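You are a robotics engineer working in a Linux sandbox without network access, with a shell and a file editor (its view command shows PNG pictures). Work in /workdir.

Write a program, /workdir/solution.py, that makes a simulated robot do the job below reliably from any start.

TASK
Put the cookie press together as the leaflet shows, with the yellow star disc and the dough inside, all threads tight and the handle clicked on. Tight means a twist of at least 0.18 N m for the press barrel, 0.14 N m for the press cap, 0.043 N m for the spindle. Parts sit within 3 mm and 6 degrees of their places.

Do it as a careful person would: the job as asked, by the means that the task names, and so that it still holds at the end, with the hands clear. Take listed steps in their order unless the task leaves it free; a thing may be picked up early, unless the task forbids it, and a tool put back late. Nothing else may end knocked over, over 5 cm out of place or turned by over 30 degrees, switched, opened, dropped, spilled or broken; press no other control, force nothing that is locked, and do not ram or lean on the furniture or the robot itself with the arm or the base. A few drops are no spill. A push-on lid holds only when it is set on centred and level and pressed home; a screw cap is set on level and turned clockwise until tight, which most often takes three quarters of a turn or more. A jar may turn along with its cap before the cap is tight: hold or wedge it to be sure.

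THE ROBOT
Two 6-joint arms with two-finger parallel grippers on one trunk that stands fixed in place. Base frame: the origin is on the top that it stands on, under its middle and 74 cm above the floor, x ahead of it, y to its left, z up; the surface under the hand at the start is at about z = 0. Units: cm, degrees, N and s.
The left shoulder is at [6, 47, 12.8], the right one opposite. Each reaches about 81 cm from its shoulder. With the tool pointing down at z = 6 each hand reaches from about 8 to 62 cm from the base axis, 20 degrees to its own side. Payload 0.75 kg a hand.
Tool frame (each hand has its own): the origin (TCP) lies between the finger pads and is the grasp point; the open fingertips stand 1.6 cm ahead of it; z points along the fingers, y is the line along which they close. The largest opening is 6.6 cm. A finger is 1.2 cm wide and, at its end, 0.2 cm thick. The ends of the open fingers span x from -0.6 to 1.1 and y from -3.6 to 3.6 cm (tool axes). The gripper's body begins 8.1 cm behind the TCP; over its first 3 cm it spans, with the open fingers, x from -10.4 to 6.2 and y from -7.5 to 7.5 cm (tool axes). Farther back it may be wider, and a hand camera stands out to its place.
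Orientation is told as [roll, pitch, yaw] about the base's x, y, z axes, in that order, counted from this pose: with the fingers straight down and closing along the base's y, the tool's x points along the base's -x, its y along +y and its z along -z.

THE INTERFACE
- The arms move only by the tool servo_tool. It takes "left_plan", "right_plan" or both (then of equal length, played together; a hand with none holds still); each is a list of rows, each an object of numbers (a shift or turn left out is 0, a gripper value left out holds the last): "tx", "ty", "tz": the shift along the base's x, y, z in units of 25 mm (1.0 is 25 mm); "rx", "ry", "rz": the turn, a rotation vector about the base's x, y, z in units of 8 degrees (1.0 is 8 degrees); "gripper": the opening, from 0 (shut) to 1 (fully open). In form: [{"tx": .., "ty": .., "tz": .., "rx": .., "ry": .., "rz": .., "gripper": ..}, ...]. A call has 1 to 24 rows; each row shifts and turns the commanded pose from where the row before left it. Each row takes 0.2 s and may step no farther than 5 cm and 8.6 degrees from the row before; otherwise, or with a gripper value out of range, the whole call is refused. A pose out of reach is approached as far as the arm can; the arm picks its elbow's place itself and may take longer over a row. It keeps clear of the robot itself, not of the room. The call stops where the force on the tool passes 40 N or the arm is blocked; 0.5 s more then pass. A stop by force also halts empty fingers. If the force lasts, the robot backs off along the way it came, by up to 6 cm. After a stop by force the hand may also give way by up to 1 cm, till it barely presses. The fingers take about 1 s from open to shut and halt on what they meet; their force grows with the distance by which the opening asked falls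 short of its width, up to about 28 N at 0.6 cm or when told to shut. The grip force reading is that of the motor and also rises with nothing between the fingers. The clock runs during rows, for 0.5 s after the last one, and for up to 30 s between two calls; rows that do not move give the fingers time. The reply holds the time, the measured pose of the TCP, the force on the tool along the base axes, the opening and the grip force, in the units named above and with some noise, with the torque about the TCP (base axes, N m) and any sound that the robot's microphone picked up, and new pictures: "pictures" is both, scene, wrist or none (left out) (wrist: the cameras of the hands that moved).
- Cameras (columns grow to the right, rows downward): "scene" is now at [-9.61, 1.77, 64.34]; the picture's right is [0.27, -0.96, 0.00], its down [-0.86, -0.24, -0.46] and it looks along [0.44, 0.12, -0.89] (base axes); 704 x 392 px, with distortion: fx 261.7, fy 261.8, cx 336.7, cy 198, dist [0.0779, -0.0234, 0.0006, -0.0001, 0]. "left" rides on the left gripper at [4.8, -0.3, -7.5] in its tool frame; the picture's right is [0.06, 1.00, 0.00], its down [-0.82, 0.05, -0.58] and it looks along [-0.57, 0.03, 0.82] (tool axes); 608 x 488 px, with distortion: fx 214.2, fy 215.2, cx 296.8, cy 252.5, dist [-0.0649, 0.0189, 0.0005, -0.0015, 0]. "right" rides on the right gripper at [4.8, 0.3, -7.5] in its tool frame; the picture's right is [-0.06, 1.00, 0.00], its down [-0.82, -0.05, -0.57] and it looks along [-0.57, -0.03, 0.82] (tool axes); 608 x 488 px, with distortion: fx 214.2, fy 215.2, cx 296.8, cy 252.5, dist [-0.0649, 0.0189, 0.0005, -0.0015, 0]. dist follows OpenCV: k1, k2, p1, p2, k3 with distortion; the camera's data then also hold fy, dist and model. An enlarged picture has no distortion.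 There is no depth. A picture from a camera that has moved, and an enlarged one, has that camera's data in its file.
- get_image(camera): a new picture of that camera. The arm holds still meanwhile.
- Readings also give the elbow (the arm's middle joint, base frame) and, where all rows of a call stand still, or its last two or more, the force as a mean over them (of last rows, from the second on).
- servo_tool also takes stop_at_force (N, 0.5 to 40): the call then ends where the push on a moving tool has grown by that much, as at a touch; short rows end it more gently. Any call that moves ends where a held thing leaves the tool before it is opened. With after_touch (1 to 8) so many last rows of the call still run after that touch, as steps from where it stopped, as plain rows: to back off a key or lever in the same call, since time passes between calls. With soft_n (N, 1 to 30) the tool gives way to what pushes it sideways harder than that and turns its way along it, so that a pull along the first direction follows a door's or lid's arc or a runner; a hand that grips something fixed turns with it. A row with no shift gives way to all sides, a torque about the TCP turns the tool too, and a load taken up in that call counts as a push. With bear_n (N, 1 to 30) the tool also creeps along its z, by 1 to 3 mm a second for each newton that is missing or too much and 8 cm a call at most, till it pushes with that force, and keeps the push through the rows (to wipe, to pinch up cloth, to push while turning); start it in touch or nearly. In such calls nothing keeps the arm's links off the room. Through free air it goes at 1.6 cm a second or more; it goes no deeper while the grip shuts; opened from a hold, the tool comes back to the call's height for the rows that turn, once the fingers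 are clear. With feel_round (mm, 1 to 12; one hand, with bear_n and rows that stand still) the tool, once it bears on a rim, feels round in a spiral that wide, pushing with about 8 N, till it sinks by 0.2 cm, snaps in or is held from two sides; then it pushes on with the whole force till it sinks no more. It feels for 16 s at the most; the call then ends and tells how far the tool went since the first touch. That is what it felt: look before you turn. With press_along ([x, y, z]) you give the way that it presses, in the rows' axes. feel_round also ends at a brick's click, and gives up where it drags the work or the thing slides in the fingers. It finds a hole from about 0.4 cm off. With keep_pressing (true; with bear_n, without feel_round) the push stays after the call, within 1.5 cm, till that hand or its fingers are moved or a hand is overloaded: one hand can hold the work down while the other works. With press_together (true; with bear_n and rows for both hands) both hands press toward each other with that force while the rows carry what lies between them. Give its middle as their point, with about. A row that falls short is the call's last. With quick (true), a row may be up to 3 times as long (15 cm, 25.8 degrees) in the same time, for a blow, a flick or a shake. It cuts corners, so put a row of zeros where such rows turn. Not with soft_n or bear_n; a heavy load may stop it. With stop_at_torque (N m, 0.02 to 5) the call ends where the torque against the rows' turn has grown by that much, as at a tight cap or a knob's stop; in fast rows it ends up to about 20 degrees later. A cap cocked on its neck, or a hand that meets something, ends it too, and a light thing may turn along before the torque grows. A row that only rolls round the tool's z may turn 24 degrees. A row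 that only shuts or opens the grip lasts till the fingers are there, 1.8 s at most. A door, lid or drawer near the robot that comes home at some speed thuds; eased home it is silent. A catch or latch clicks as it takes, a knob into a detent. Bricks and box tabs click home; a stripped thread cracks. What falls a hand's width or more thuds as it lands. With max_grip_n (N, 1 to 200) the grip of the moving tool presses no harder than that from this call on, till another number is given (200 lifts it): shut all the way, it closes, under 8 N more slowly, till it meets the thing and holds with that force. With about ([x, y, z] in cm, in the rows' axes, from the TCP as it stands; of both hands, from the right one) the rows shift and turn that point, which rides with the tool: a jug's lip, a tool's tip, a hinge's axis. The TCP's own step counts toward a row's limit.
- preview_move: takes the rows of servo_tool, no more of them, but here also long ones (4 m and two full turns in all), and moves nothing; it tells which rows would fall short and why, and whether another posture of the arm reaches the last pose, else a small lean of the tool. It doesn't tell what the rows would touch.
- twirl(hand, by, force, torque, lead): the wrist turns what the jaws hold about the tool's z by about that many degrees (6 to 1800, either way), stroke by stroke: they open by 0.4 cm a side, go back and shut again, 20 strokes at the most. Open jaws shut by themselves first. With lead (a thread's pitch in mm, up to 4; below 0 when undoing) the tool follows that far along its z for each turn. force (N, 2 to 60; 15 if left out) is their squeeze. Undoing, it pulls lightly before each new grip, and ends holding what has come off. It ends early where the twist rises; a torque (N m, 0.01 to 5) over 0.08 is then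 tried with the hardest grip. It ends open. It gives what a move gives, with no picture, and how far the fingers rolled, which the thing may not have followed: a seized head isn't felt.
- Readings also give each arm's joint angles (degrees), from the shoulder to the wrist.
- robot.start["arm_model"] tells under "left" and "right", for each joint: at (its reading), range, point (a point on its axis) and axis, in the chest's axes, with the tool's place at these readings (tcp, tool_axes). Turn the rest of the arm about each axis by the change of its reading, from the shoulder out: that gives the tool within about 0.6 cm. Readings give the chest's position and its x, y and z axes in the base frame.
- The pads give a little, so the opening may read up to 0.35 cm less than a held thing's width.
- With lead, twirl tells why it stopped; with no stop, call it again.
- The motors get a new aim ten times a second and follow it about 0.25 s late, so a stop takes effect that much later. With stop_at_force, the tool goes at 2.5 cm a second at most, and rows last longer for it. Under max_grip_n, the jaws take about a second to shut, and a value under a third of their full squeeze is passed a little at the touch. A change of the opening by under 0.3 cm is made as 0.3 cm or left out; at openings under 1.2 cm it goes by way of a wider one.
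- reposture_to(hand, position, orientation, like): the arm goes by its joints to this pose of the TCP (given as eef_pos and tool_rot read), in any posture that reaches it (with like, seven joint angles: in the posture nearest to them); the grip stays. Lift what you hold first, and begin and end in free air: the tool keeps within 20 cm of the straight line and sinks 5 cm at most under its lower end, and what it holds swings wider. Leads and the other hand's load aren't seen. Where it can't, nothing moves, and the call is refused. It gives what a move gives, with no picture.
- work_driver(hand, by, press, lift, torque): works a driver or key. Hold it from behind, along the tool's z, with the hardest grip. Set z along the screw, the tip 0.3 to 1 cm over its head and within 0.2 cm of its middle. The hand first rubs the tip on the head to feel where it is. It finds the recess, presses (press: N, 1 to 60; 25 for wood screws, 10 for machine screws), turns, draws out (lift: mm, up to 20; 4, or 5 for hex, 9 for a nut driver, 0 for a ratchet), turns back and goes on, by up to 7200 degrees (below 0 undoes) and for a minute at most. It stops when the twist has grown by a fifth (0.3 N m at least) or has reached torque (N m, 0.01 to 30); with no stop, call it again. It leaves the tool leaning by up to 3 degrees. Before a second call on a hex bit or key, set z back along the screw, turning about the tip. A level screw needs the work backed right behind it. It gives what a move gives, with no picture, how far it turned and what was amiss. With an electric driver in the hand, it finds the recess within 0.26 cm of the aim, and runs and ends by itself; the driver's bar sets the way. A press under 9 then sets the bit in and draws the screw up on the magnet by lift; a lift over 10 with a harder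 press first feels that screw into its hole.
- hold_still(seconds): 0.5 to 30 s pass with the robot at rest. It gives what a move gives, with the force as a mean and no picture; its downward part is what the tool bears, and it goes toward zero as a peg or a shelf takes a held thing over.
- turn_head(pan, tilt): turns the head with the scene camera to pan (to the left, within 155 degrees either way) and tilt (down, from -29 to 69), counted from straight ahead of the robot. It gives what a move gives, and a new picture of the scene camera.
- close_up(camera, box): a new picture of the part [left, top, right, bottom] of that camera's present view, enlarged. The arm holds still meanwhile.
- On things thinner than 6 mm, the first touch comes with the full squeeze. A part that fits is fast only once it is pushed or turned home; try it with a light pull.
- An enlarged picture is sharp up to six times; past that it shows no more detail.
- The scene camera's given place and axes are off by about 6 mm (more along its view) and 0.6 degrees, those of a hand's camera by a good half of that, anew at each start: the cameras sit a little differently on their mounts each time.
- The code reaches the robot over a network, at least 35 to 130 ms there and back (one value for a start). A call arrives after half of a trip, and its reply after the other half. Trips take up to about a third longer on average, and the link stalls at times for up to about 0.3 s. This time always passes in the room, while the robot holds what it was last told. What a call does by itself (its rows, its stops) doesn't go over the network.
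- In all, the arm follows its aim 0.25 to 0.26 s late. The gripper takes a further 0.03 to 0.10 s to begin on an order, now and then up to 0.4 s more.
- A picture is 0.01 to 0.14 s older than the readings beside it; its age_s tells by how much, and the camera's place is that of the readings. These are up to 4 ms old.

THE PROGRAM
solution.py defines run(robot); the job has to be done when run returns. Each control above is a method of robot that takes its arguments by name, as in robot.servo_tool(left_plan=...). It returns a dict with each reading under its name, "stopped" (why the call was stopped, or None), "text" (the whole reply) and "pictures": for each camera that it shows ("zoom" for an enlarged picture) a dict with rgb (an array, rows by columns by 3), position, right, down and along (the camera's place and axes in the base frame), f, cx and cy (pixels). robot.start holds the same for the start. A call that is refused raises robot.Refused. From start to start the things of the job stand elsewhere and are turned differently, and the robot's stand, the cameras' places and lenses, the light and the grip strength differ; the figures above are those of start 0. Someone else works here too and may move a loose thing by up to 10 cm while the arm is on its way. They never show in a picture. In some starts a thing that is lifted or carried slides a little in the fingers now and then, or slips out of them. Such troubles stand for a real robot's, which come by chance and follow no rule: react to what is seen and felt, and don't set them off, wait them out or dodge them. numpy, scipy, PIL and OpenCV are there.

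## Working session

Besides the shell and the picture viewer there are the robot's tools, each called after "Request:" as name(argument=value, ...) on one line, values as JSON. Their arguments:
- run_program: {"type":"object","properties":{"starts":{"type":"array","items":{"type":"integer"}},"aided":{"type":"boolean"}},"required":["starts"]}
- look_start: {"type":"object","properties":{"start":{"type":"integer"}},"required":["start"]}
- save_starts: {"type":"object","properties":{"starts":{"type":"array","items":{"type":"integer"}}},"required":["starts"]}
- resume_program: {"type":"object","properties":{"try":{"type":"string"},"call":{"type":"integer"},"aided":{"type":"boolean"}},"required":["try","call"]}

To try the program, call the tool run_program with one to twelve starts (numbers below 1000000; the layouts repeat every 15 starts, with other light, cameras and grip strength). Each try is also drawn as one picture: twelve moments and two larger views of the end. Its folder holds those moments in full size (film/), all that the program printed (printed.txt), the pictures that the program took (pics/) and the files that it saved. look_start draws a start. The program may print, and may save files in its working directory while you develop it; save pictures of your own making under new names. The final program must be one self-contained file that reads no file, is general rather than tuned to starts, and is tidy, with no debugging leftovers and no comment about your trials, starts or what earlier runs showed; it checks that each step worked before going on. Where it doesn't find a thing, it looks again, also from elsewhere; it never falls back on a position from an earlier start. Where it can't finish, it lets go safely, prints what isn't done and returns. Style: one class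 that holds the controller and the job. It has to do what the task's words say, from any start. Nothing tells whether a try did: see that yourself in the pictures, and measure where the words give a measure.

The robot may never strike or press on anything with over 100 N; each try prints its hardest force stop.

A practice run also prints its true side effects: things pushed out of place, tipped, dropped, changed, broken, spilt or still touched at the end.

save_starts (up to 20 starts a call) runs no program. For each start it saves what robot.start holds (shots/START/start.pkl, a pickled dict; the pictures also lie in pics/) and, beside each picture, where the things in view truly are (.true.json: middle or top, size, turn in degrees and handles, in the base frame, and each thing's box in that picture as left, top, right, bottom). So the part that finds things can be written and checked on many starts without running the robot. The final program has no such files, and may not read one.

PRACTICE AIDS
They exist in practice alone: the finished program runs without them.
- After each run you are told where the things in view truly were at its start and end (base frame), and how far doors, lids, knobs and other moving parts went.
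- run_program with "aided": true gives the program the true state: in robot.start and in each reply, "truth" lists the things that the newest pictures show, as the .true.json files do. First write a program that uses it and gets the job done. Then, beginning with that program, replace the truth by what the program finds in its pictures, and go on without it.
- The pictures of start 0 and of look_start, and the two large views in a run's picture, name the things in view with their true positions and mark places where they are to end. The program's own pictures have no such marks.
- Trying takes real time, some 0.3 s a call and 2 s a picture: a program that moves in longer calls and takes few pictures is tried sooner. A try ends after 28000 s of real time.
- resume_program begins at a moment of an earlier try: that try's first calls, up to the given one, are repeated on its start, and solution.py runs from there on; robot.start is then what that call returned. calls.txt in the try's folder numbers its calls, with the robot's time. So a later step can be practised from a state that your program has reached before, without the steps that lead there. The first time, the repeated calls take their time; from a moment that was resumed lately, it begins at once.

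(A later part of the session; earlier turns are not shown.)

View /workdir/pics/m0.png

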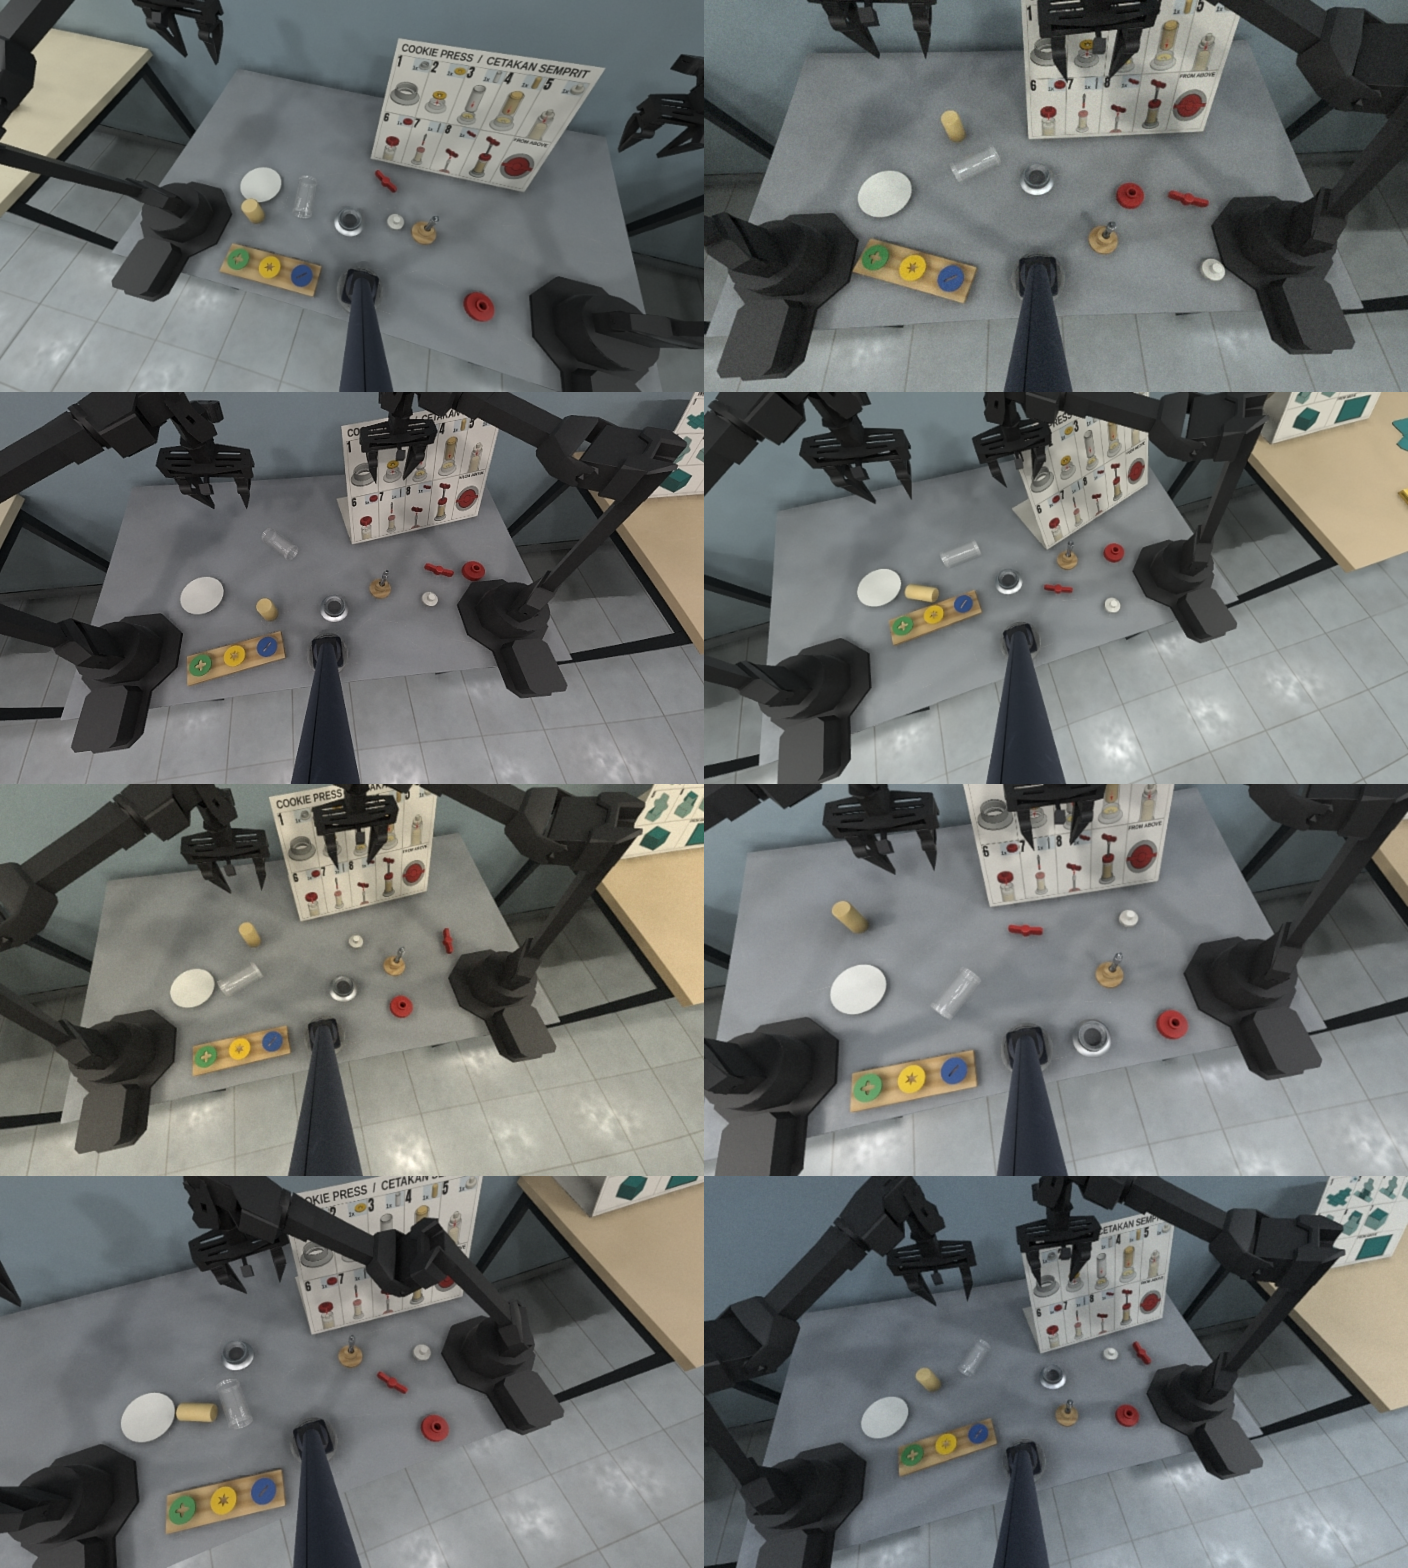

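View /workdir/pics/m1.png

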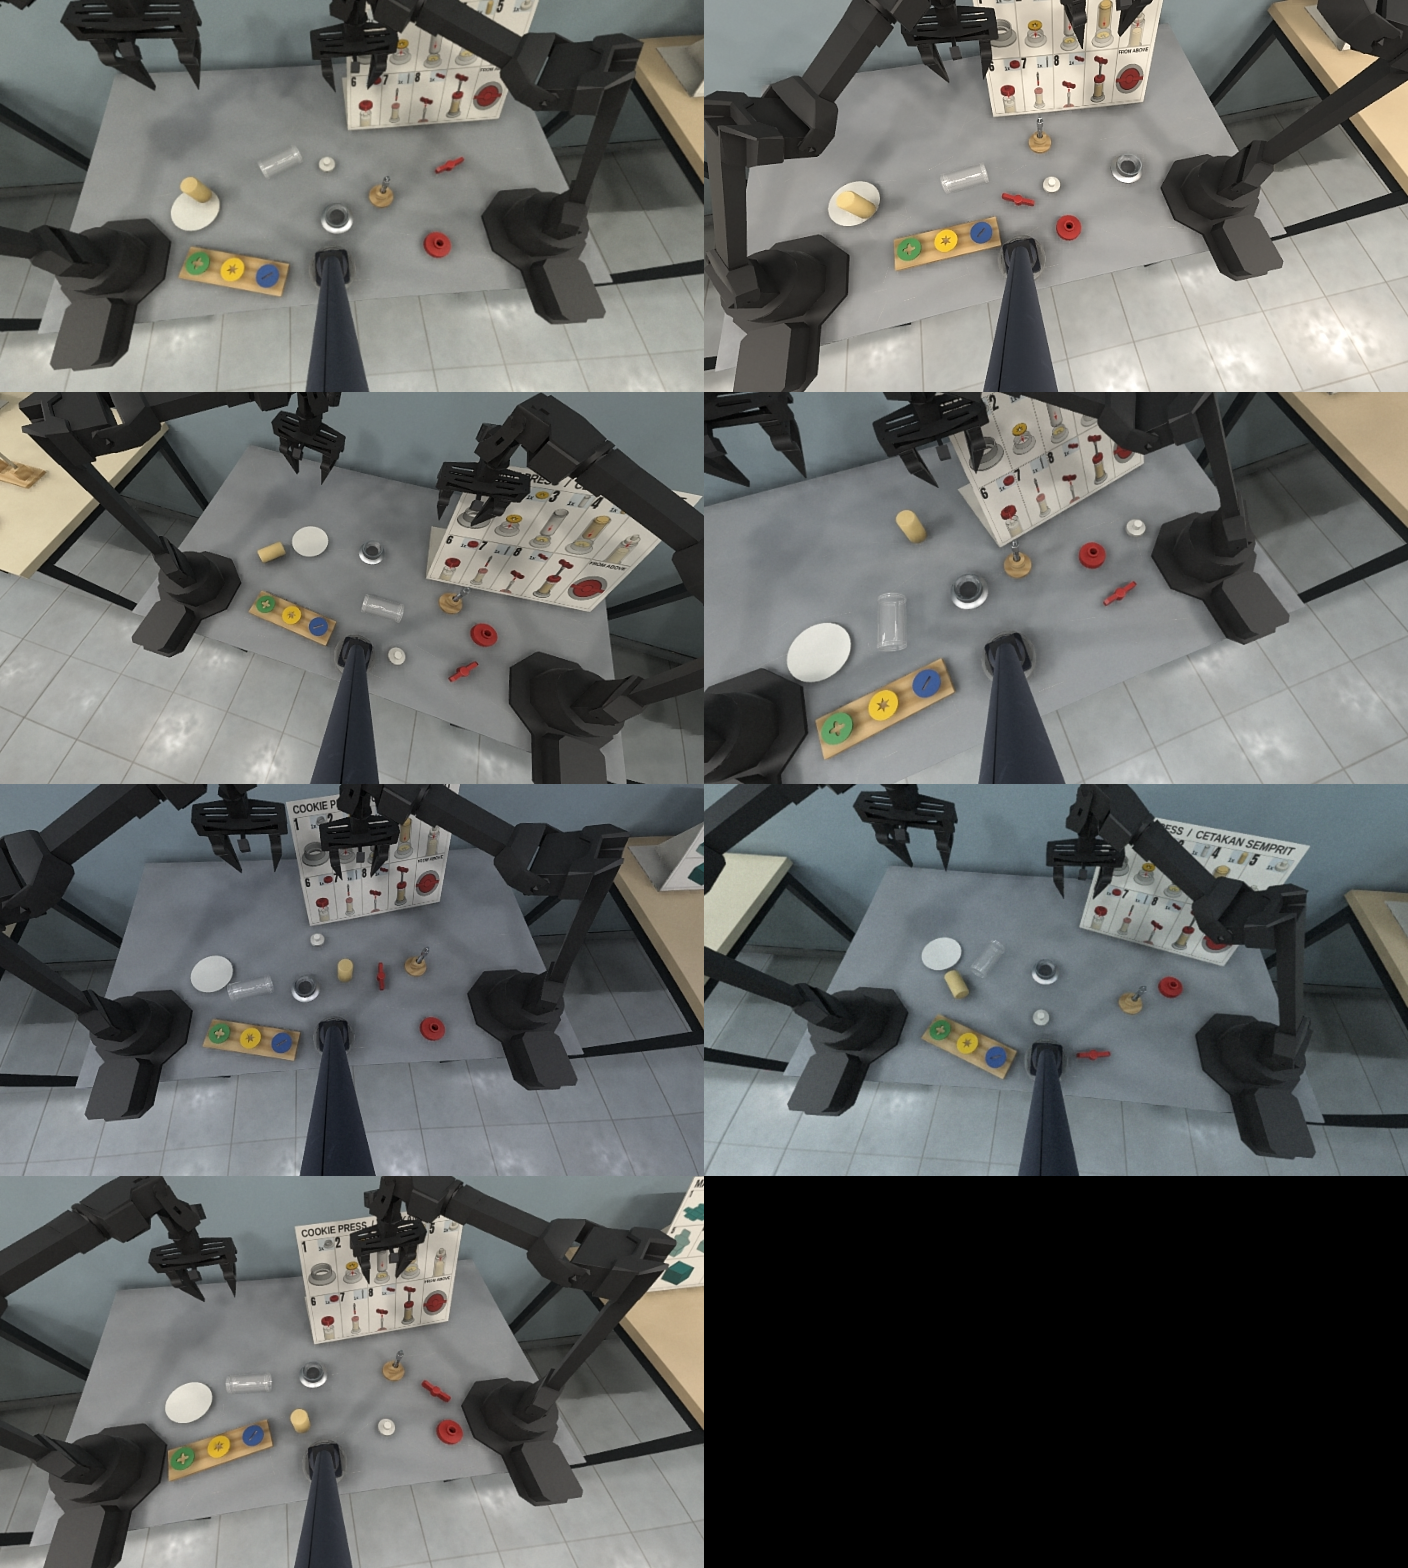

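```bash
cd /workdir; cat > solution.py <<'EOF'
import numpy as np, time
def run(robot):
    print([k for k in robot.start.keys()])
    print(dir(robot))
    for box in ([370,30,610,195],[380,50,490,115],[470,55,600,140],[365,105,470,180],[450,115,560,195],
                [325,195,375,245],[280,170,330,220],[380,200,445,250],[455,285,505,330],[365,160,410,200],[220,235,325,300]):
        r=robot.close_up(camera='scene',box=box)
        print({k:(v if k!='rgb' else v.shape) for k,v in r['pictures']['zoom'].items()})
    print(r['text'])
EOF
```

```text
(no output)
```

Request:
run_program(starts=[0], aided=true)

```text
start 0: the program ran to its end; ended at 1 s after 11 calls; force stops 0; side effects: none; picture: runs/002_start0/film.png
truly, at the start (base frame, cm): press foot ring middle [16.3, 6.3, 1.4], turned -105.0 degrees; star disc middle [-0.5, 21.3, 2.4], turned -69.0 degrees; dough log middle [11.2, 30.2, 3.6], turned -85.0 degrees; piston middle [19.3, -5.3, 1.4], turned -88.0 degrees; press barrel middle [19.2, 19.3, 2.5], turned -171.0 degrees; press cap middle [4.5, -26.0, 1.3], turned -122.0 degrees; spindle middle [18.4, -12.6, 5.8], turned -94.0 degrees; press handle middle [30.5, -0.5, 1.2], turned -127.0 degrees; dough saucer middle [20.5, 33.0, 0.4], turned -90.0 degrees; leaflet middle [47.1, -15.8, 13.3], turned -90.0 degrees; flower disc middle [-0.6, 29.1, 2.4], turned -89.0 degrees; spindle block middle [18.4, -12.6, 1.8], turned -94.0 degrees
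truly, at the end (base frame, cm): press foot ring middle [16.3, 6.3, 1.4], turned -105.0 degrees; star disc middle [-0.5, 21.3, 2.4], turned -69.0 degrees; dough log middle [11.2, 30.2, 3.6], turned -85.0 degrees; piston middle [19.3, -5.3, 1.4], turned -88.0 degrees; press barrel middle [19.2, 19.3, 2.5], turned -171.0 degrees; press cap middle [4.5, -26.0, 1.3], turned -122.0 degrees; spindle middle [18.4, -12.6, 5.8], turned -94.0 degrees; press handle middle [30.5, -0.5, 1.2], turned -127.0 degrees; dough saucer middle [20.5, 33.0, 0.4], turned -90.0 degrees; leaflet middle [47.1, -15.8, 13.3], turned -90.0 degrees; flower disc middle [-0.6, 29.1, 2.4], turned -89.0 degrees; spindle block middle [18.4, -12.6, 1.8], turned -94.0 degrees
': array([-0.8559, -0.2372, -0.4595]), 'along': array([ 0.4428,  0.1227, -0.8882]), 'f': 1598.0, 'cx': -232.7, 'cy': 883.4, 'age_s': 0.096, 'rgb': (390, 704, 3)}
{'position': array([-9.61,  1.77, 64.34]), 'right': array([ 0.2671, -0.9637,  0.    ]), 'down': array([-0.8559, -0.2372, -0.4595]), 'along': array([ 0.4428,  0.1227, -0.8882]), 'f': 1228.6, 'cx': -537.9, 'cy': 649.4, 'age_s': 0.077, 'rgb': (390, 704, 3)}
{'position': array([-9.61,  1.77, 64.34]), 'right': array([ 0.2671, -0.9637,  0.    ]), 'down': array([-0.8559, -0.2372, -0.4595]), 'along': array([ 0.4428,  0.1227, -0.8882]), 'f': 1374.2, 'cx': -65.5, 'cy': 483.3, 'age_s': 0.067, 'rgb': (390, 704, 3)}
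{'position': array([-9.61,  1.77, 64.34]), 'right': array([ 0.2671, -0.9637,  0.    ]), 'down': array([-0.8559, -0.2372, -0.4595]), 'along': array([ 0.4428,  0.1227, -0.8882]), 'f': 1302.6, 'cx': -458.2, 'cy': 405.0, 'age_s': 0.081, 'rgb': (390, 704, 3)}
{'position': array([-9.61,  1.77, 64.34]), 'right': array([ 0.2671, -0.9637,  0.    ]), 'down': array([-0.8559, -0.2372, -0.4595]), 'along': array([ 0.4428,  0.1227, -0.8882]), 'f': 2050.2, 'cx': 248.1, 'cy': 23.1, 'age_s': 0.095, 'rgb': (390, 704, 3)}
{'position': array([-9.61,  1.77, 64.34]), 'right': array([ 0.2671, -0.9637,  0.    ]), 'down': array([-0.8559, -0.2372, -0.4595]), 'along': array([ 0.4428,  0.1227, -0.8882]), 'f': 2046.9, 'cx': 599.1, 'cy': 218.6, 'age_s': 0.085, 'rgb': (390, 704, 3)}
{'position': array([-9.61,  1.77, 64.34]), 'right': array([ 0.2671, -0.9637,  0.    ]), 'down': array([-0.8559, -0.2372, -0.4595]), 'along': array([ 0.4428,  0.1227, -0.8882]), 'f': 2053.5, 'cx': -236.8, 'cy': -15.2, 'age_s': 0.066, 'rgb': (390, 704, 3)}
{'position': array([-9.61,  1.77, 64.34]), 'right': array([ 0.2671, -0.9637,  0.    ]), 'down': array([-0.8559, -0.2372, -0.4595]), 'along': array([ 0.4428,  0.1227, -0.8882]), 'f': 2327.0, 'cx': -883.4, 'cy': -748.1, 'age_s': 0.079, 'rgb': (390, 704, 3)}
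{'position': array([-9.61,  1.77, 64.34]), 'right': array([ 0.2671, -0.9637,  0.    ]), 'down': array([-0.8559, -0.2372, -0.4595]), 'along': array([ 0.4428,  0.1227, -0.8882]), 'f': 2560.7, 'cx': -142.3, 'cy': 370.7, 'age_s': 0.093, 'rgb': (390, 704, 3)}
{'position': array([-9.61,  1.77, 64.34]), 'right': array([ 0.2671, -0.9637,  0.    ]), 'down': array([-0.8559, -0.2372, -0.4595]), 'along': array([ 0.4428,  0.1227, -0.8882]), 'f': 1586.1, 'cx': 735.0, 'cy': -220.6, 'age_s': 0.083, 'rgb': (390, 704, 3)}
6.06 times; it has an f, cx and cy of its own
```

```bash
cd /workdir; ls -R runs | head -60; head -c 1500 runs/002_start0/printed.txt; cat runs/002_start0/calls.txt | head; python3 -c "
import glob,numpy as np
from PIL import Image
f=sorted(glob.glob('runs/002_start0/pics/*zoom*.png'))
print(f)
ims=[np.array(Image.open(x))[:,:,:3] for x in f]
Image.fromarray(np.vstack([np.hstack(ims[1:3]),np.hstack(ims[3:5])])).save('pics/m0.png')
Image.fromarray(np.vstack([np.hstack(ims[5:7]),np.hstack(ims[7:9]),np.hstack(ims[9:11])])).save('pics/m1.png')
"
```

```text
runs:
002_start0

runs/002_start0:
calls.txt
film
film.png
pics
printed.txt
solution.py

runs/002_start0/film:
00_0s.png
01_0s.png
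02_0s.png
03_0s.png
04_0s.png
05_0s.png
06_1s.png
07_1s.png
08_1s.png
09_1s.png
10_1s.png
11_1s.png

runs/002_start0/pics:
000_left.json
000_left.png
000_right.json
000_right.png
000_scene.json
000_scene.png
001_zoom.json
001_zoom.png
002_zoom.json
002_zoom.png
003_zoom.json
003_zoom.png
004_zoom.json
004_zoom.png
005_zoom.json
005_zoom.png
006_zoom.json
006_zoom.png
007_zoom.json
007_zoom.png
008_zoom.json
008_zoom.png
009_zoom.json
009_zoom.png
010_zoom.json
010_zoom.png
011_zoom.json
011_zoom.png
['stopped', 'text', 'time_s', 'left_eef_pos', 'left_tool_rot', 'left_contact_force', 'left_wrist_torque', 'left_gripper_width', 'left_grip_force', 'left_joint angles', 'left_elbow', 'right_eef_pos', 'right_tool_rot', 'right_contact_force', 'right_wrist_torque', 'right_gripper_width', 'right_grip_force', 'right_joint angles', 'right_elbow', 'chest position', 'chest axes', 'head pan, tilt', 'truth', 'pictures', 'arm_model']
['Refused', '__class__', '__copy__', '__deepcopy__', '__delattr__', '__dict__', '__dir__', '__doc__', '__eq__', '__firstlineno__', '__format__', '__ge__', '__getattr__', '__getattribute__', '__getstate__', '__gt__', '__hash__', '__init__', '__init_subclass__', '__le__', '__lt__', '__module__', '__ne__', '__new__', '__reduce__', '__reduce_ex__', '__repr__', '__setattr__', '__sizeof__', '__static_attributes__', '__str__', '__subclasshook__', '__weakref__', '_answer', '_n', 'start']
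{'position': array([-9.61,  1.77, 64.34]), 'right': array([ 0.2671, -0.9637,  0.    ]), 'down': array([-0.8559, -0.2372, -0.4595]), 'along': array([ 0.4428,  0.1227, -0.8882]), 'f': 636.0, 'cx': -2.7, 'cy': 397.5, 'age_s': 0.083, 'rgb': (390, 704, 3)}
{'position': array([-9.61,  1.77, 64.34]), 'right': array([ 0.267 , -0.9637,  0.    ]), 'down': array([-0.8559, -0.2372, -0.4595]), 'along': array([ 0.4428,  0.1227, -0.8882]), 'f': 1598.0, 'cx': -232.7, 'cy': 883.4, 'age_s': 0.096, 'rgb': (390, 704, 3)}
{'position': array([-9.61,  1.77, 64.34]), 'right': array([ 0.2671, -0.9637,  0.  1 0.1 s close_up
2 0.1 s close_up
3 0.2 s close_up
4 0.3 s close_up
5 0.4 s close_up
6 0.5 s close_up
7 0.6 s close_up
8 0.7 s close_up
9 0.7 s close_up
10 0.8 s close_up
['runs/002_start0/pics/001_zoom.png', 'runs/002_start0/pics/002_zoom.png', 'runs/002_start0/pics/003_zoom.png', 'runs/002_start0/pics/004_zoom.png', 'runs/002_start0/pics/005_zoom.png', 'runs/002_start0/pics/006_zoom.png', 'runs/002_start0/pics/007_zoom.png', 'runs/002_start0/pics/008_zoom.png', 'runs/002_start0/pics/009_zoom.png', 'runs/002_start0/pics/010_zoom.png', 'runs/002_start0/pics/011_zoom.png']
```

View /workdir/pics/m0.png

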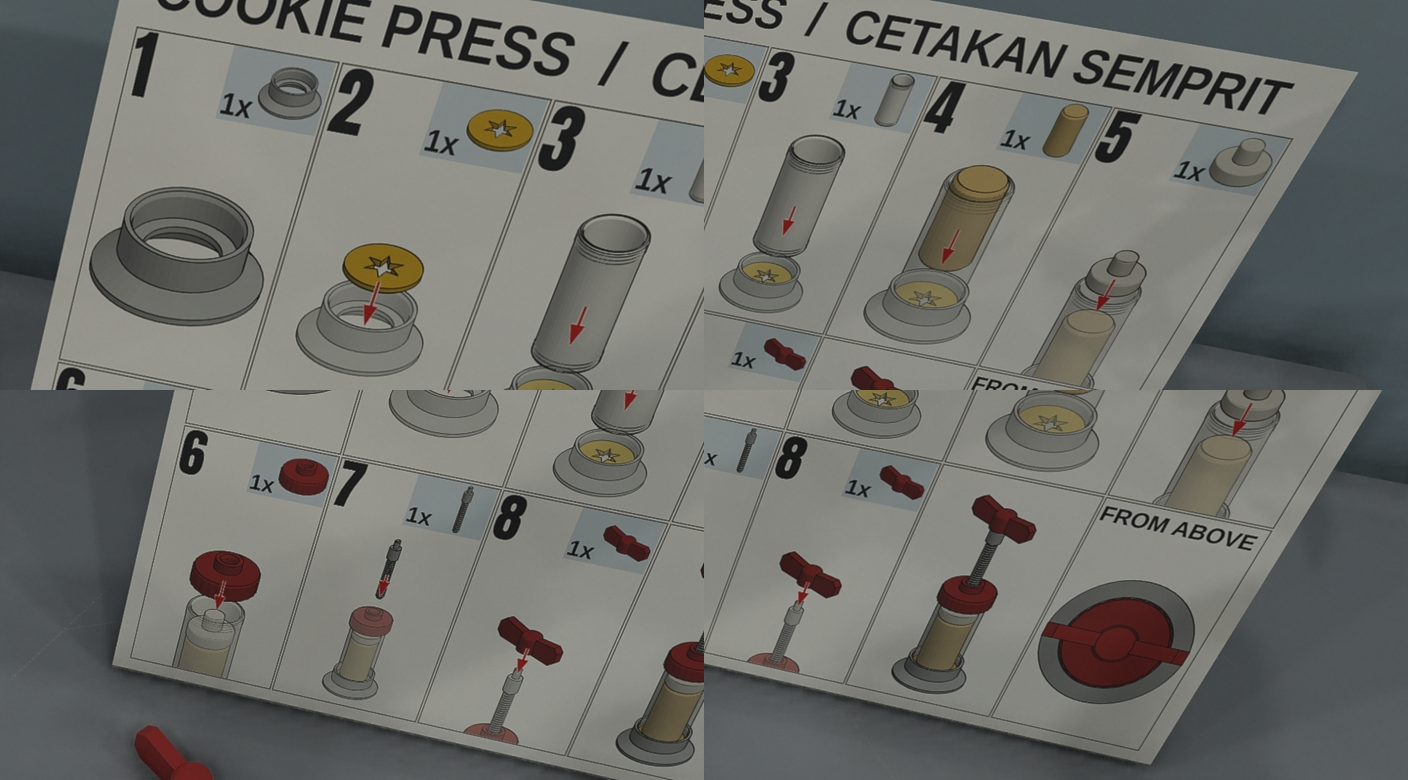

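View /workdir/pics/m1.png

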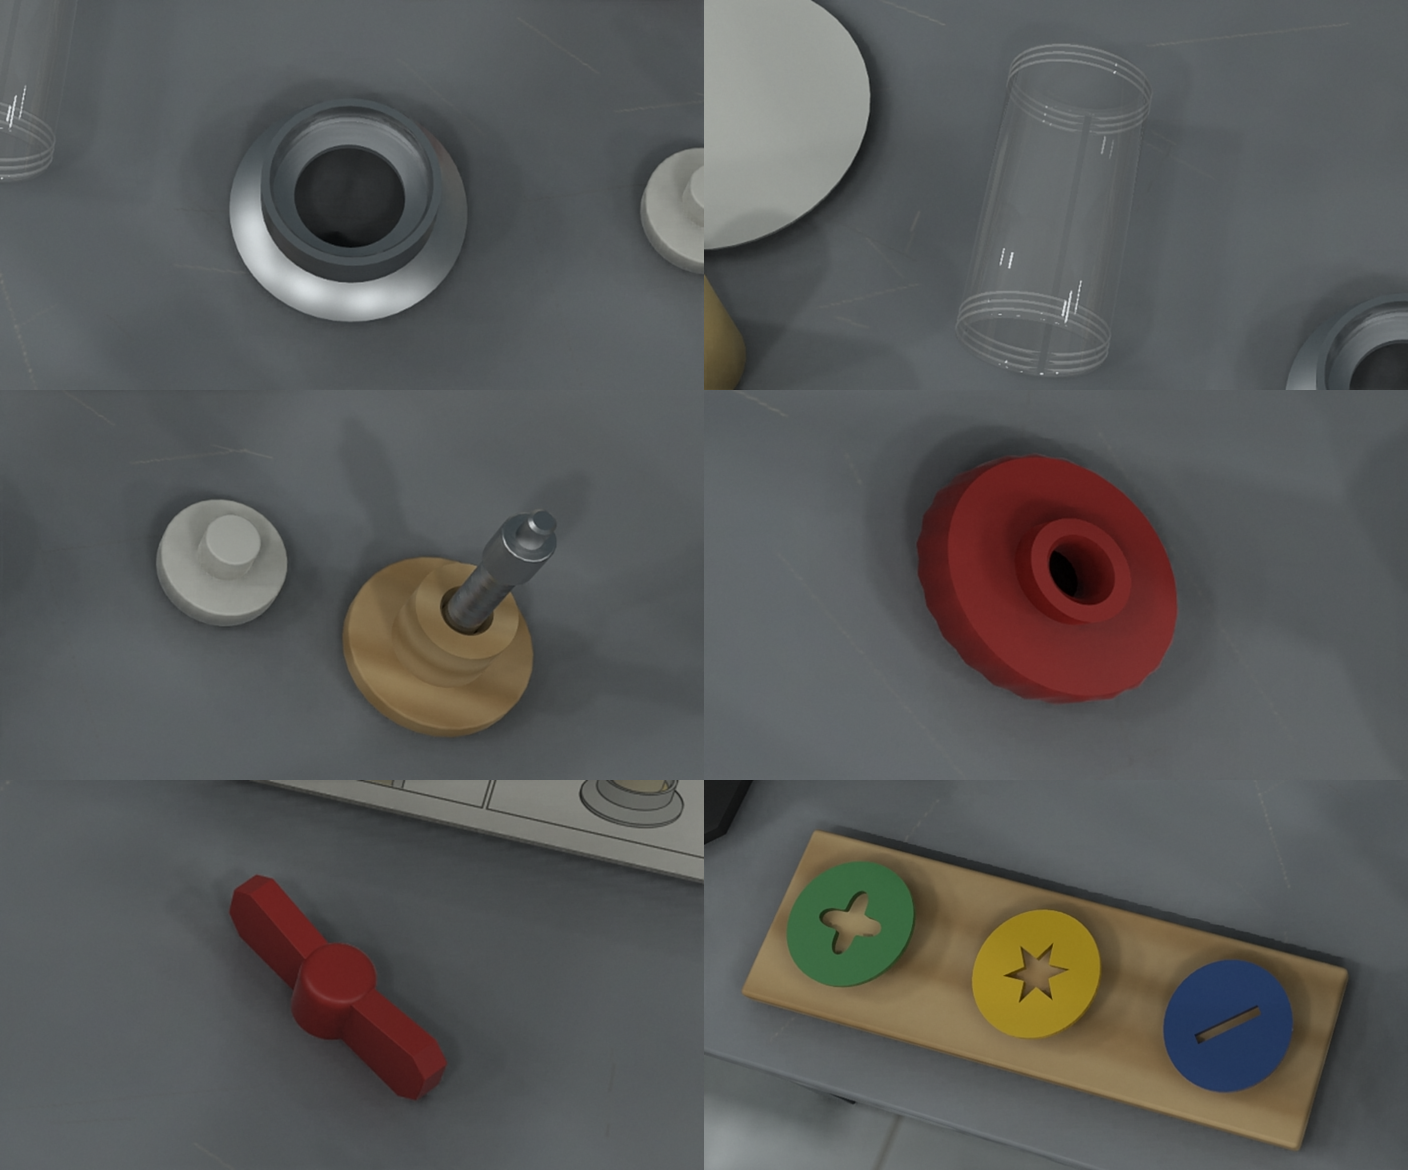

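View /workdir/runs/002_start0/film.png

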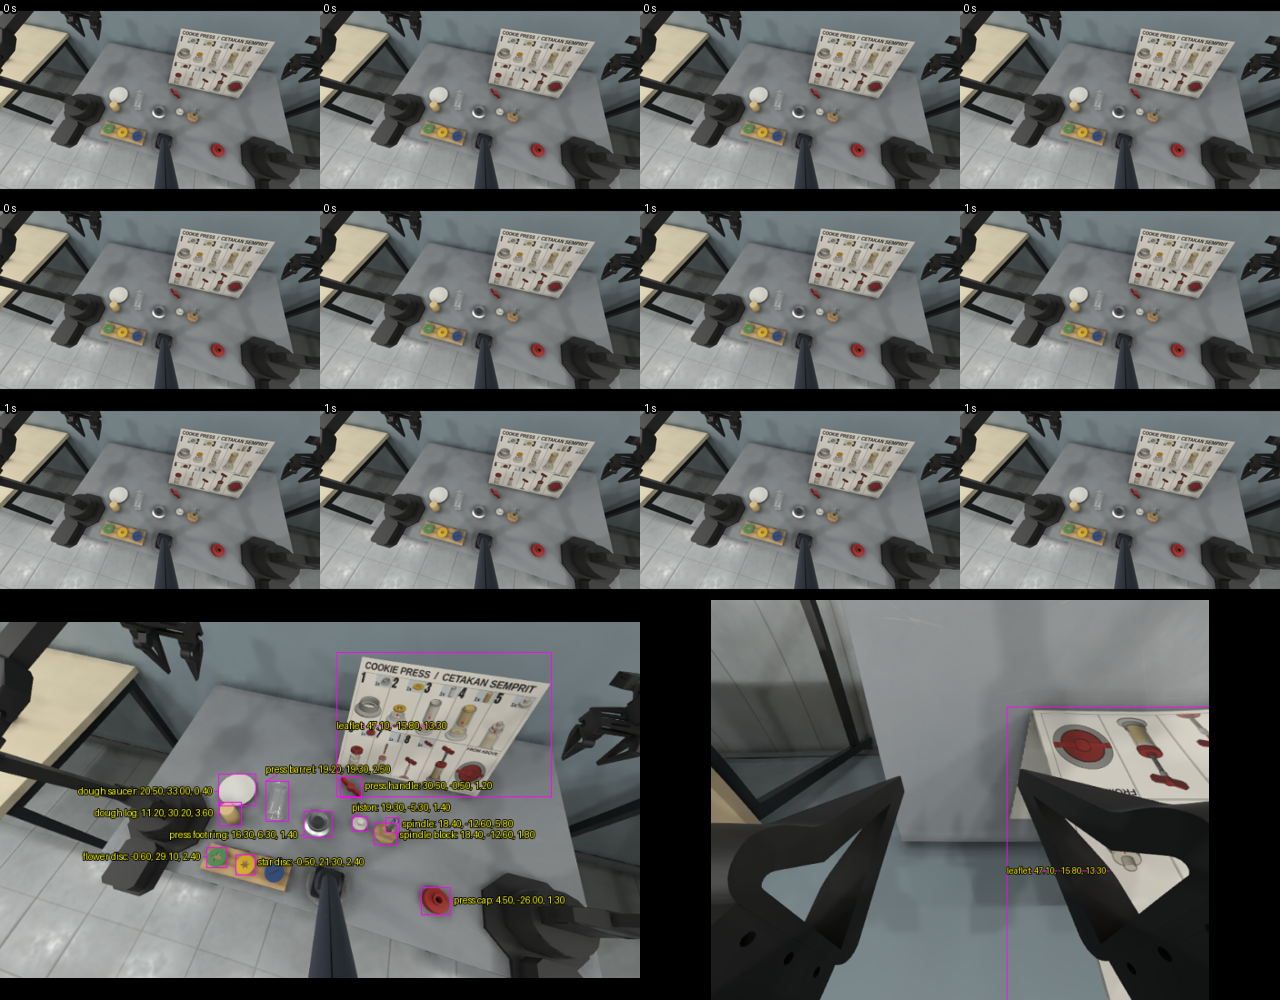

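```bash
cd /workdir; python3 -c "
import cv2, scipy, numpy; print(cv2.__version__, scipy.__version__, numpy.__version__)
from PIL import Image; print(Image.open('runs/002_start0/film/00_0s.png').size)"; pip list 2>/dev/null | head -30; which gcc g++; cat shots/0/pics/000_left.true.json
```

```text
4.12.0 1.16.1 2.3.5
(640, 400)
{"time_s": 0.0, "things": [{"name": "press foot ring", "centre": [16.3, 6.3, 1.4], "size": [8.0, 8.0, 2.7], "yaw": -105.0, "tilt": 0, "foot_top_z": [0.0, 2.7], "box": [-58, -31, 27, 36]}, {"name": "star disc", "centre": [-0.5, 21.3, 2.4], "size": [4.9, 4.9, 0.4], "yaw": -69.0, "tilt": 0, "foot_top_z": [2.2, 2.6]}, {"name": "dough log", "centre": [11.2, 30.2, 3.6], "size": [4.0, 4.0, 7.2], "yaw": -85.0, "tilt": 0, "foot_top_z": [0.0, 7.2]}, {"name": "piston", "centre": [19.3, -5.3, 1.4], "size": [4.2, 4.2, 2.7], "yaw": -88.0, "tilt": 0, "foot_top_z": [0.0, 2.7]}, {"name": "press barrel", "centre": [19.2, 19.3, 2.5], "size": [5.0, 5.0, 10.5], "yaw": -171.0, "tilt": 90, "foot_top_z": [0.0, 5.0], "box": [51, -11, 146, 87]}, {"name": "press cap", "centre": [4.5, -26.0, 1.3], "size": [5.9, 5.9, 2.6], "yaw": -122.0, "tilt": 0, "foot_top_z": [0.0, 2.6]}, {"name": "spindle", "centre": [18.4, -12.6, 5.8], "size": [1.6, 1.6, 10.0], "yaw": -94.0, "tilt": 0, "foot_top_z": [0.8, 10.8]}, {"name": "press handle", "centre": [30.5, -0.5, 1.2], "size": [8.0, 2.2, 2.3], "yaw": -127.0, "tilt": 0, "foot_top_z": [0.0, 2.3], "box": [-33, 103, 45, 152]}, {"name": "dough saucer", "centre": [20.5, 33.0, 0.4], "size": [11.2, 11.2, 0.7], "yaw": -90.0, "tilt": 0, "foot_top_z": [0.0, 0.7], "box": [177, -3, 266, 104]}, {"name": "leaflet", "centre": [47.1, -15.8, 13.3], "size": [42.0, 19.3, 26.5], "yaw": -90.0, "tilt": 0, "foot_top_z": [0.0, 26.5], "box": [-28, 174, 113, 262]},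 {"name": "flower disc", "centre": [-0.6, 29.1, 2.4], "size": [4.9, 4.9, 0.4], "yaw": -89.0, "tilt": 0, "foot_top_z": [2.2, 2.6]}, {"name": "spindle block", "centre": [18.4, -12.6, 1.8], "size": [6.0, 6.0, 3.6], "yaw": -94.0, "tilt": 0, "foot_top_z": [0.0, 3.6]}]}which: no gcc in (/usr/local/sbin:/usr/local/bin:/usr/sbin:/usr/bin:/sbin:/bin)
which: no g++ in (/usr/local/sbin:/usr/local/bin:/usr/sbin:/usr/bin:/sbin:/bin)
```

```bash
mkdir -p /workdir/dev && cd /workdir && cat > dev/base.py <<'EOF'
import numpy as np, pickle, time
from scipy.spatial.transform import Rotation as Rot
R0=np.diag([-1.,1.,-1.])
def rpy(r,p,y): return Rot.from_euler('xyz',[r,p,y],degrees=True).as_matrix()@R0
def to_rpy(R): return Rot.from_matrix(R@R0).as_euler('xyz',degrees=True)
def rv(v): return Rot.from_rotvec(np.asarray(v,float),degrees=True).as_matrix()
def vr(R): return Rot.from_matrix(R).as_rotvec(degrees=True)
np.set_printoptions(precision=2,suppress=True,linewidth=160)
class X:
    def __init__(s,robot):
        s.r=robot; s.last=robot.start; s.log=[]; s.cmd={h:s.pose(h) for h in('left','right')}
        s.rec('start',{},robot.start)
    def rec(s,name,kw,r):
        d={k:v for k,v in r.items() if k not in('pictures',)}
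        d['pictures']={c:{k:v for k,v in p.items() if k!='rgb'} for c,p in (r.get('pictures') or {}).items()}
        d['name']=name; d['kw']=kw; d['cmd']=dict(s.cmd); s.log.append(d)
    def call(s,name,**kw):
        r=getattr(s.r,name)(**kw)
        if 'left_eef_pos' in r: s.last=r
        s.rec(name,kw,r); return r
    def save(s): pickle.dump(s.log,open('log.pkl','wb'))
    def pose(s,h): return np.array(s.last[h+'_eef_pos']),rpy(*s.last[h+'_tool_rot'])
    def rows(s,h,p,R,step=3.,turn=8.,g=None):
        p0,Ra=s.cmd[h]; d=np.asarray(p,float)-p0; w=vr(R@Ra.T)
        n=max(1,int(np.ceil(max(np.linalg.norm(d)/step,np.linalg.norm(w)/turn))))
        row=dict(zip(('tx','ty','tz','rx','ry','rz'),map(float,[*(d/n/2.5),*(w/n/8)])))
        if g is not None: row['gripper']=g
        s.cmd[h]=(np.asarray(p,float),R)
        return [dict(row) for _ in range(n)]
    def go(s,h,p,R=None,step=3.,turn=8.,g=None,still=0,**kw):
        R=s.cmd[h][1] if R is None else R
        rows=s.rows(h,p,R,step,turn,g)+[{} for _ in range(still)]
        while len(rows)>24:
            s.call('servo_tool',**{h+'_plan':rows[:24]}); rows=rows[24:]
        r=s.call('servo_tool',**{h+'_plan':rows},**kw)
        return r
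    def show(s,h,tag=''):
        p,R=s.pose(h); r=s.last
        print(tag,h,'t%.1f'%r['time_s'],'p',p,'dp',p-s.cmd[h][0],'dr',vr(R@s.cmd[h][1].T),'F',r[h+'_contact_force'],'T',r[h+'_wrist_torque'],'w',r[h+'_gripper_width'],r[h+'_grip_force'],r['stopped'] or '')
EOF
cat dev/base.py > solution.py; cat >> solution.py <<'EOF'
def run(robot):
    x=X(robot)
    L=[((25,30,22),(0,0,-90)),((20,20,16),(0,0,-90)),((20,20,16),(0,0,-45)),((15,15,16),(0,0,0)),((15,15,16),(0,0,-135)),
       ((20,8,14),(0,0,-90)),((20,8,22),(0,0,-90)),((20,8,14),(0,0,-90)),((20,8,14),(0,0,-60)),((20,8,14),(0,0,-120)),((20,8,14),(0,0,-170)),((20,8,14),(0,0,-90)),
       ((20,8,14),(0,0,0)),((20,8,14),(0,0,50)),((20,8,14),(0,0,-70)),((18,0,16),(0,0,-90)),((18,14,12),(-30,0,0)),((18,20,14),(0,0,-90)),((5,24,14),(0,0,-90)),((8,28,16),(0,0,-130)),((30,20,16),(0,0,-110)),((30,40,25),(0,0,-110))]
    for p,o in L:
        r=x.go('left',p,rpy(*o),pictures='wrist',still=1); x.show('left'); print('   ',r['left_joint angles'])
    print(r['text'])
    Rr=[((25,-40,24),(0,0,60)),((20,-25,20),(0,0,90)),((20,-15,20),(0,0,90)),((20,-15,20),(0,0,45)),((20,-15,20),(0,0,135)),((20,-5,20),(0,0,90)),((20,-5,20),(0,0,170)),((20,-5,20),(0,0,90)),((20,-5,20),(0,0,0)),((20,-5,20),(0,0,70)),((20,2,14),(0,0,90)),((20,2,20),(0,0,90)),((12,-20,18),(0,0,90)),((12,-28,18),(0,0,110))]
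    for p,o in Rr:
        r=x.go('right',p,rpy(*o),pictures='wrist',still=1); x.show('right'); print('   ',r['right_joint angles'])
    x.call('get_image',camera='scene')
    x.save()
EOF
```

```text
(no output)
```

Request:
run_program(starts=[0], aided=true)

```text
start 0: the program ran to its end; ended at 84 s after 37 calls; force stops 0; side effects: none; picture: runs/003_start0/film.png
truly, at the start (base frame, cm): press foot ring middle [16.3, 6.3, 1.4], turned -105.0 degrees; star disc middle [-0.5, 21.3, 2.4], turned -69.0 degrees; dough log middle [11.2, 30.2, 3.6], turned -85.0 degrees; piston middle [19.3, -5.3, 1.4], turned -88.0 degrees; press barrel middle [19.2, 19.3, 2.5], turned -171.0 degrees; press cap middle [4.5, -26.0, 1.3], turned -122.0 degrees; spindle middle [18.4, -12.6, 5.8], turned -94.0 degrees; press handle middle [30.5, -0.5, 1.2], turned -127.0 degrees; dough saucer middle [20.5, 33.0, 0.4], turned -90.0 degrees; leaflet middle [47.1, -15.8, 13.3], turned -90.0 degrees; flower disc middle [-0.6, 29.1, 2.4], turned -89.0 degrees; spindle block middle [18.4, -12.6, 1.8], turned -94.0 degrees
truly, at the end (base frame, cm): press foot ring middle [16.3, 6.3, 1.4], turned -105.0 degrees; star disc middle [-0.5, 21.3, 2.4], turned -69.0 degrees; dough log middle [11.2, 30.2, 3.6], turned -85.0 degrees; piston middle [19.3, -5.3, 1.4], turned -88.0 degrees; press barrel middle [19.2, 19.3, 2.5], turned -171.0 degrees; press cap middle [4.5, -26.0, 1.3], turned -122.0 degrees; spindle middle [18.4, -12.6, 5.8], turned -94.0 degrees; press handle middle [30.5, -0.5, 1.2], turned -127.0 degrees; spindle block middle [18.4, -12.6, 1.8], turned -94.0 degrees; dough saucer middle [20.5, 33.0, 0.4], turned -90.0 degrees; leaflet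 middle [47.1, -15.8, 13.3], turned -90.0 degrees; flower disc middle [-0.6, 29.1, 2.4], turned -89.0 degrees; disc board middle [-0.5, 21.3, 1.1], turned -89.0 degrees
39.92  24.09] dp [0.14 0.08 0.09] dr [ 0.58  0.01 -0.5 ] F [6.8, 1.9, 3.7] T [0.2, -0.26, -0.04] w 6.6 0.0 
    [19.8, -29.4, 0.0, 115.2, 0.5, 94.1, -39.7]
 right t56.9 p [ 19.82 -25.39  19.99] dp [-0.18 -0.39 -0.01] dr [ 0.2  0.5 -0.3] F [-3.4, -5.5, -2.9] T [-0.29, 0.09, -0.03] w 6.6 0.0 
    [57.1, -19.0, 0.0, 115.1, 0.5, 84.2, -32.8]
 right t58.5 p [ 20.11 -15.42  19.81] dp [ 0.11 -0.42 -0.19] dr [ 0.   0.5 -0.1] F [-3.3, -9.0, -5.1] T [0.25, -0.06, 0.01] w 6.6 0.0 
    [65.7, -2.1, 0.0, 98.2, 0.4, 84.1, -24.3]
 right t60.4 p [ 20.03 -15.23  19.89] dp [ 0.03 -0.23 -0.11] dr [-0.21 -0.07  0.2 ] F [-2.9, -4.8, -3.0] T [0.06, -0.13, 0.05] w 6.6 0.1 
    [66.3, -1.9, 0.0, 97.9, -0.2, 84.2, 21.1]
 right t63.6 p [ 19.89 -15.14  19.92] dp [-0.11 -0.14 -0.08] dr [-0.28  0.99 -0.3 ] F [-1.8, -3.6, -0.3] T [-0.22, -0.01, -0.02] w 6.6 0.0 
    [66.0, -1.5, 0.0, 97.4, 0.8, 84.8, -68.9]
 right t65.6 p [20.01 -5.13 19.9 ] dp [ 0.01 -0.13 -0.1 ] dr [-0.1  0.4 -0. ] F [-3.8, -12.0, -5.7] T [0.27, 0.0, -0.01] w 6.6 0.0 
    [71.3, 16.5, 0.0, 73.5, 0.4, 90.3, -18.7]
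 right t68.6 p [19.97 -5.09 19.79] dp [-0.03 -0.09 -0.21] dr [-0.65  0.93 -0.39] F [-1.2, -2.4, 0.9] T [-0.16, 0.0, -0.02] w 6.6 0.1 
    [71.3, 17.1, 0.0, 72.9, 0.6, 91.0, -98.4]
 right t71.6 p [20.12 -4.89 19.64] dp [ 0.12  0.11 -0.36] dr [-0.1  0.5  0.1] F [1.3, 4.2, 1.7] T [0.07, -0.11, 0.01] w 6.6 0.1 
    [71.3, 17.1, 0.0, 73.2, 0.4, 90.1, -18.9]
 right t74.8 p [20.05 -5.18 19.64] dp [ 0.05 -0.18 -0.36] dr [-1.2 -0.4  0.4] F [-2.5, -9.2, -4.6] T [0.19, -0.13, -0.02] w 6.6 0.2 
    [71.8, 17.0, 0.0, 73.2, -0.7, 90.8, 71.3]
 right t77.4 p [19.92 -5.   19.55] dp [-0.08  0.   -0.45] dr [-0.69  0.15 -0.2 ] F [0.3, -2.2, -2.3] T [0.23, -0.2, -0.04] w 6.6 0.0 
    [71.7, 17.0, 0.0, 73.4, -0.1, 90.3, 1.8]
 right t79.0 p [20.09  1.49 13.66] dp [ 0.09 -0.51 -0.34] dr [-0.5  0.5 -0.6] F [-4.7, -14.8, -2.0] T [-0.3, -0.02, -0.03] w 6.6 0.1 
    [73.7, 31.5, 0.0, 61.6, 0.3, 87.6, -15.8]
 right t80.2 p [20.21  1.86 19.6 ] dp [ 0.21 -0.14 -0.4 ] dr [-0.1  0.4 -0.5] F [-5.1, -18.2, -7.2] T [0.19, -0.14, -0.07] w 6.6 0.0 
    [73.7, 33.1, 0.0, 47.4, 0.3, 99.7, -15.8]
 right t82.5 p [ 12.05 -19.83  17.89] dp [ 0.05  0.17 -0.11] dr [-0.4  0.4 -0.1] F [2.4, 9.0, 2.9] T [-0.24, 0.16, 0.02] w 6.6 0.0 
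    [77.2, -14.1, 0.0, 114.6, 0.3, 79.9, -12.8]
 right t83.9 p [ 12.12 -27.92  18.24] dp [0.12 0.08 0.24] dr [0.4  0.36 0.1 ] F [2.7, 6.7, 3.1] T [0.22, -0.16, -0.06] w 6.6 0.1 
    [71.7, -30.0, 0.0, 126.8, 0.5, 83.0, -38.4]
```

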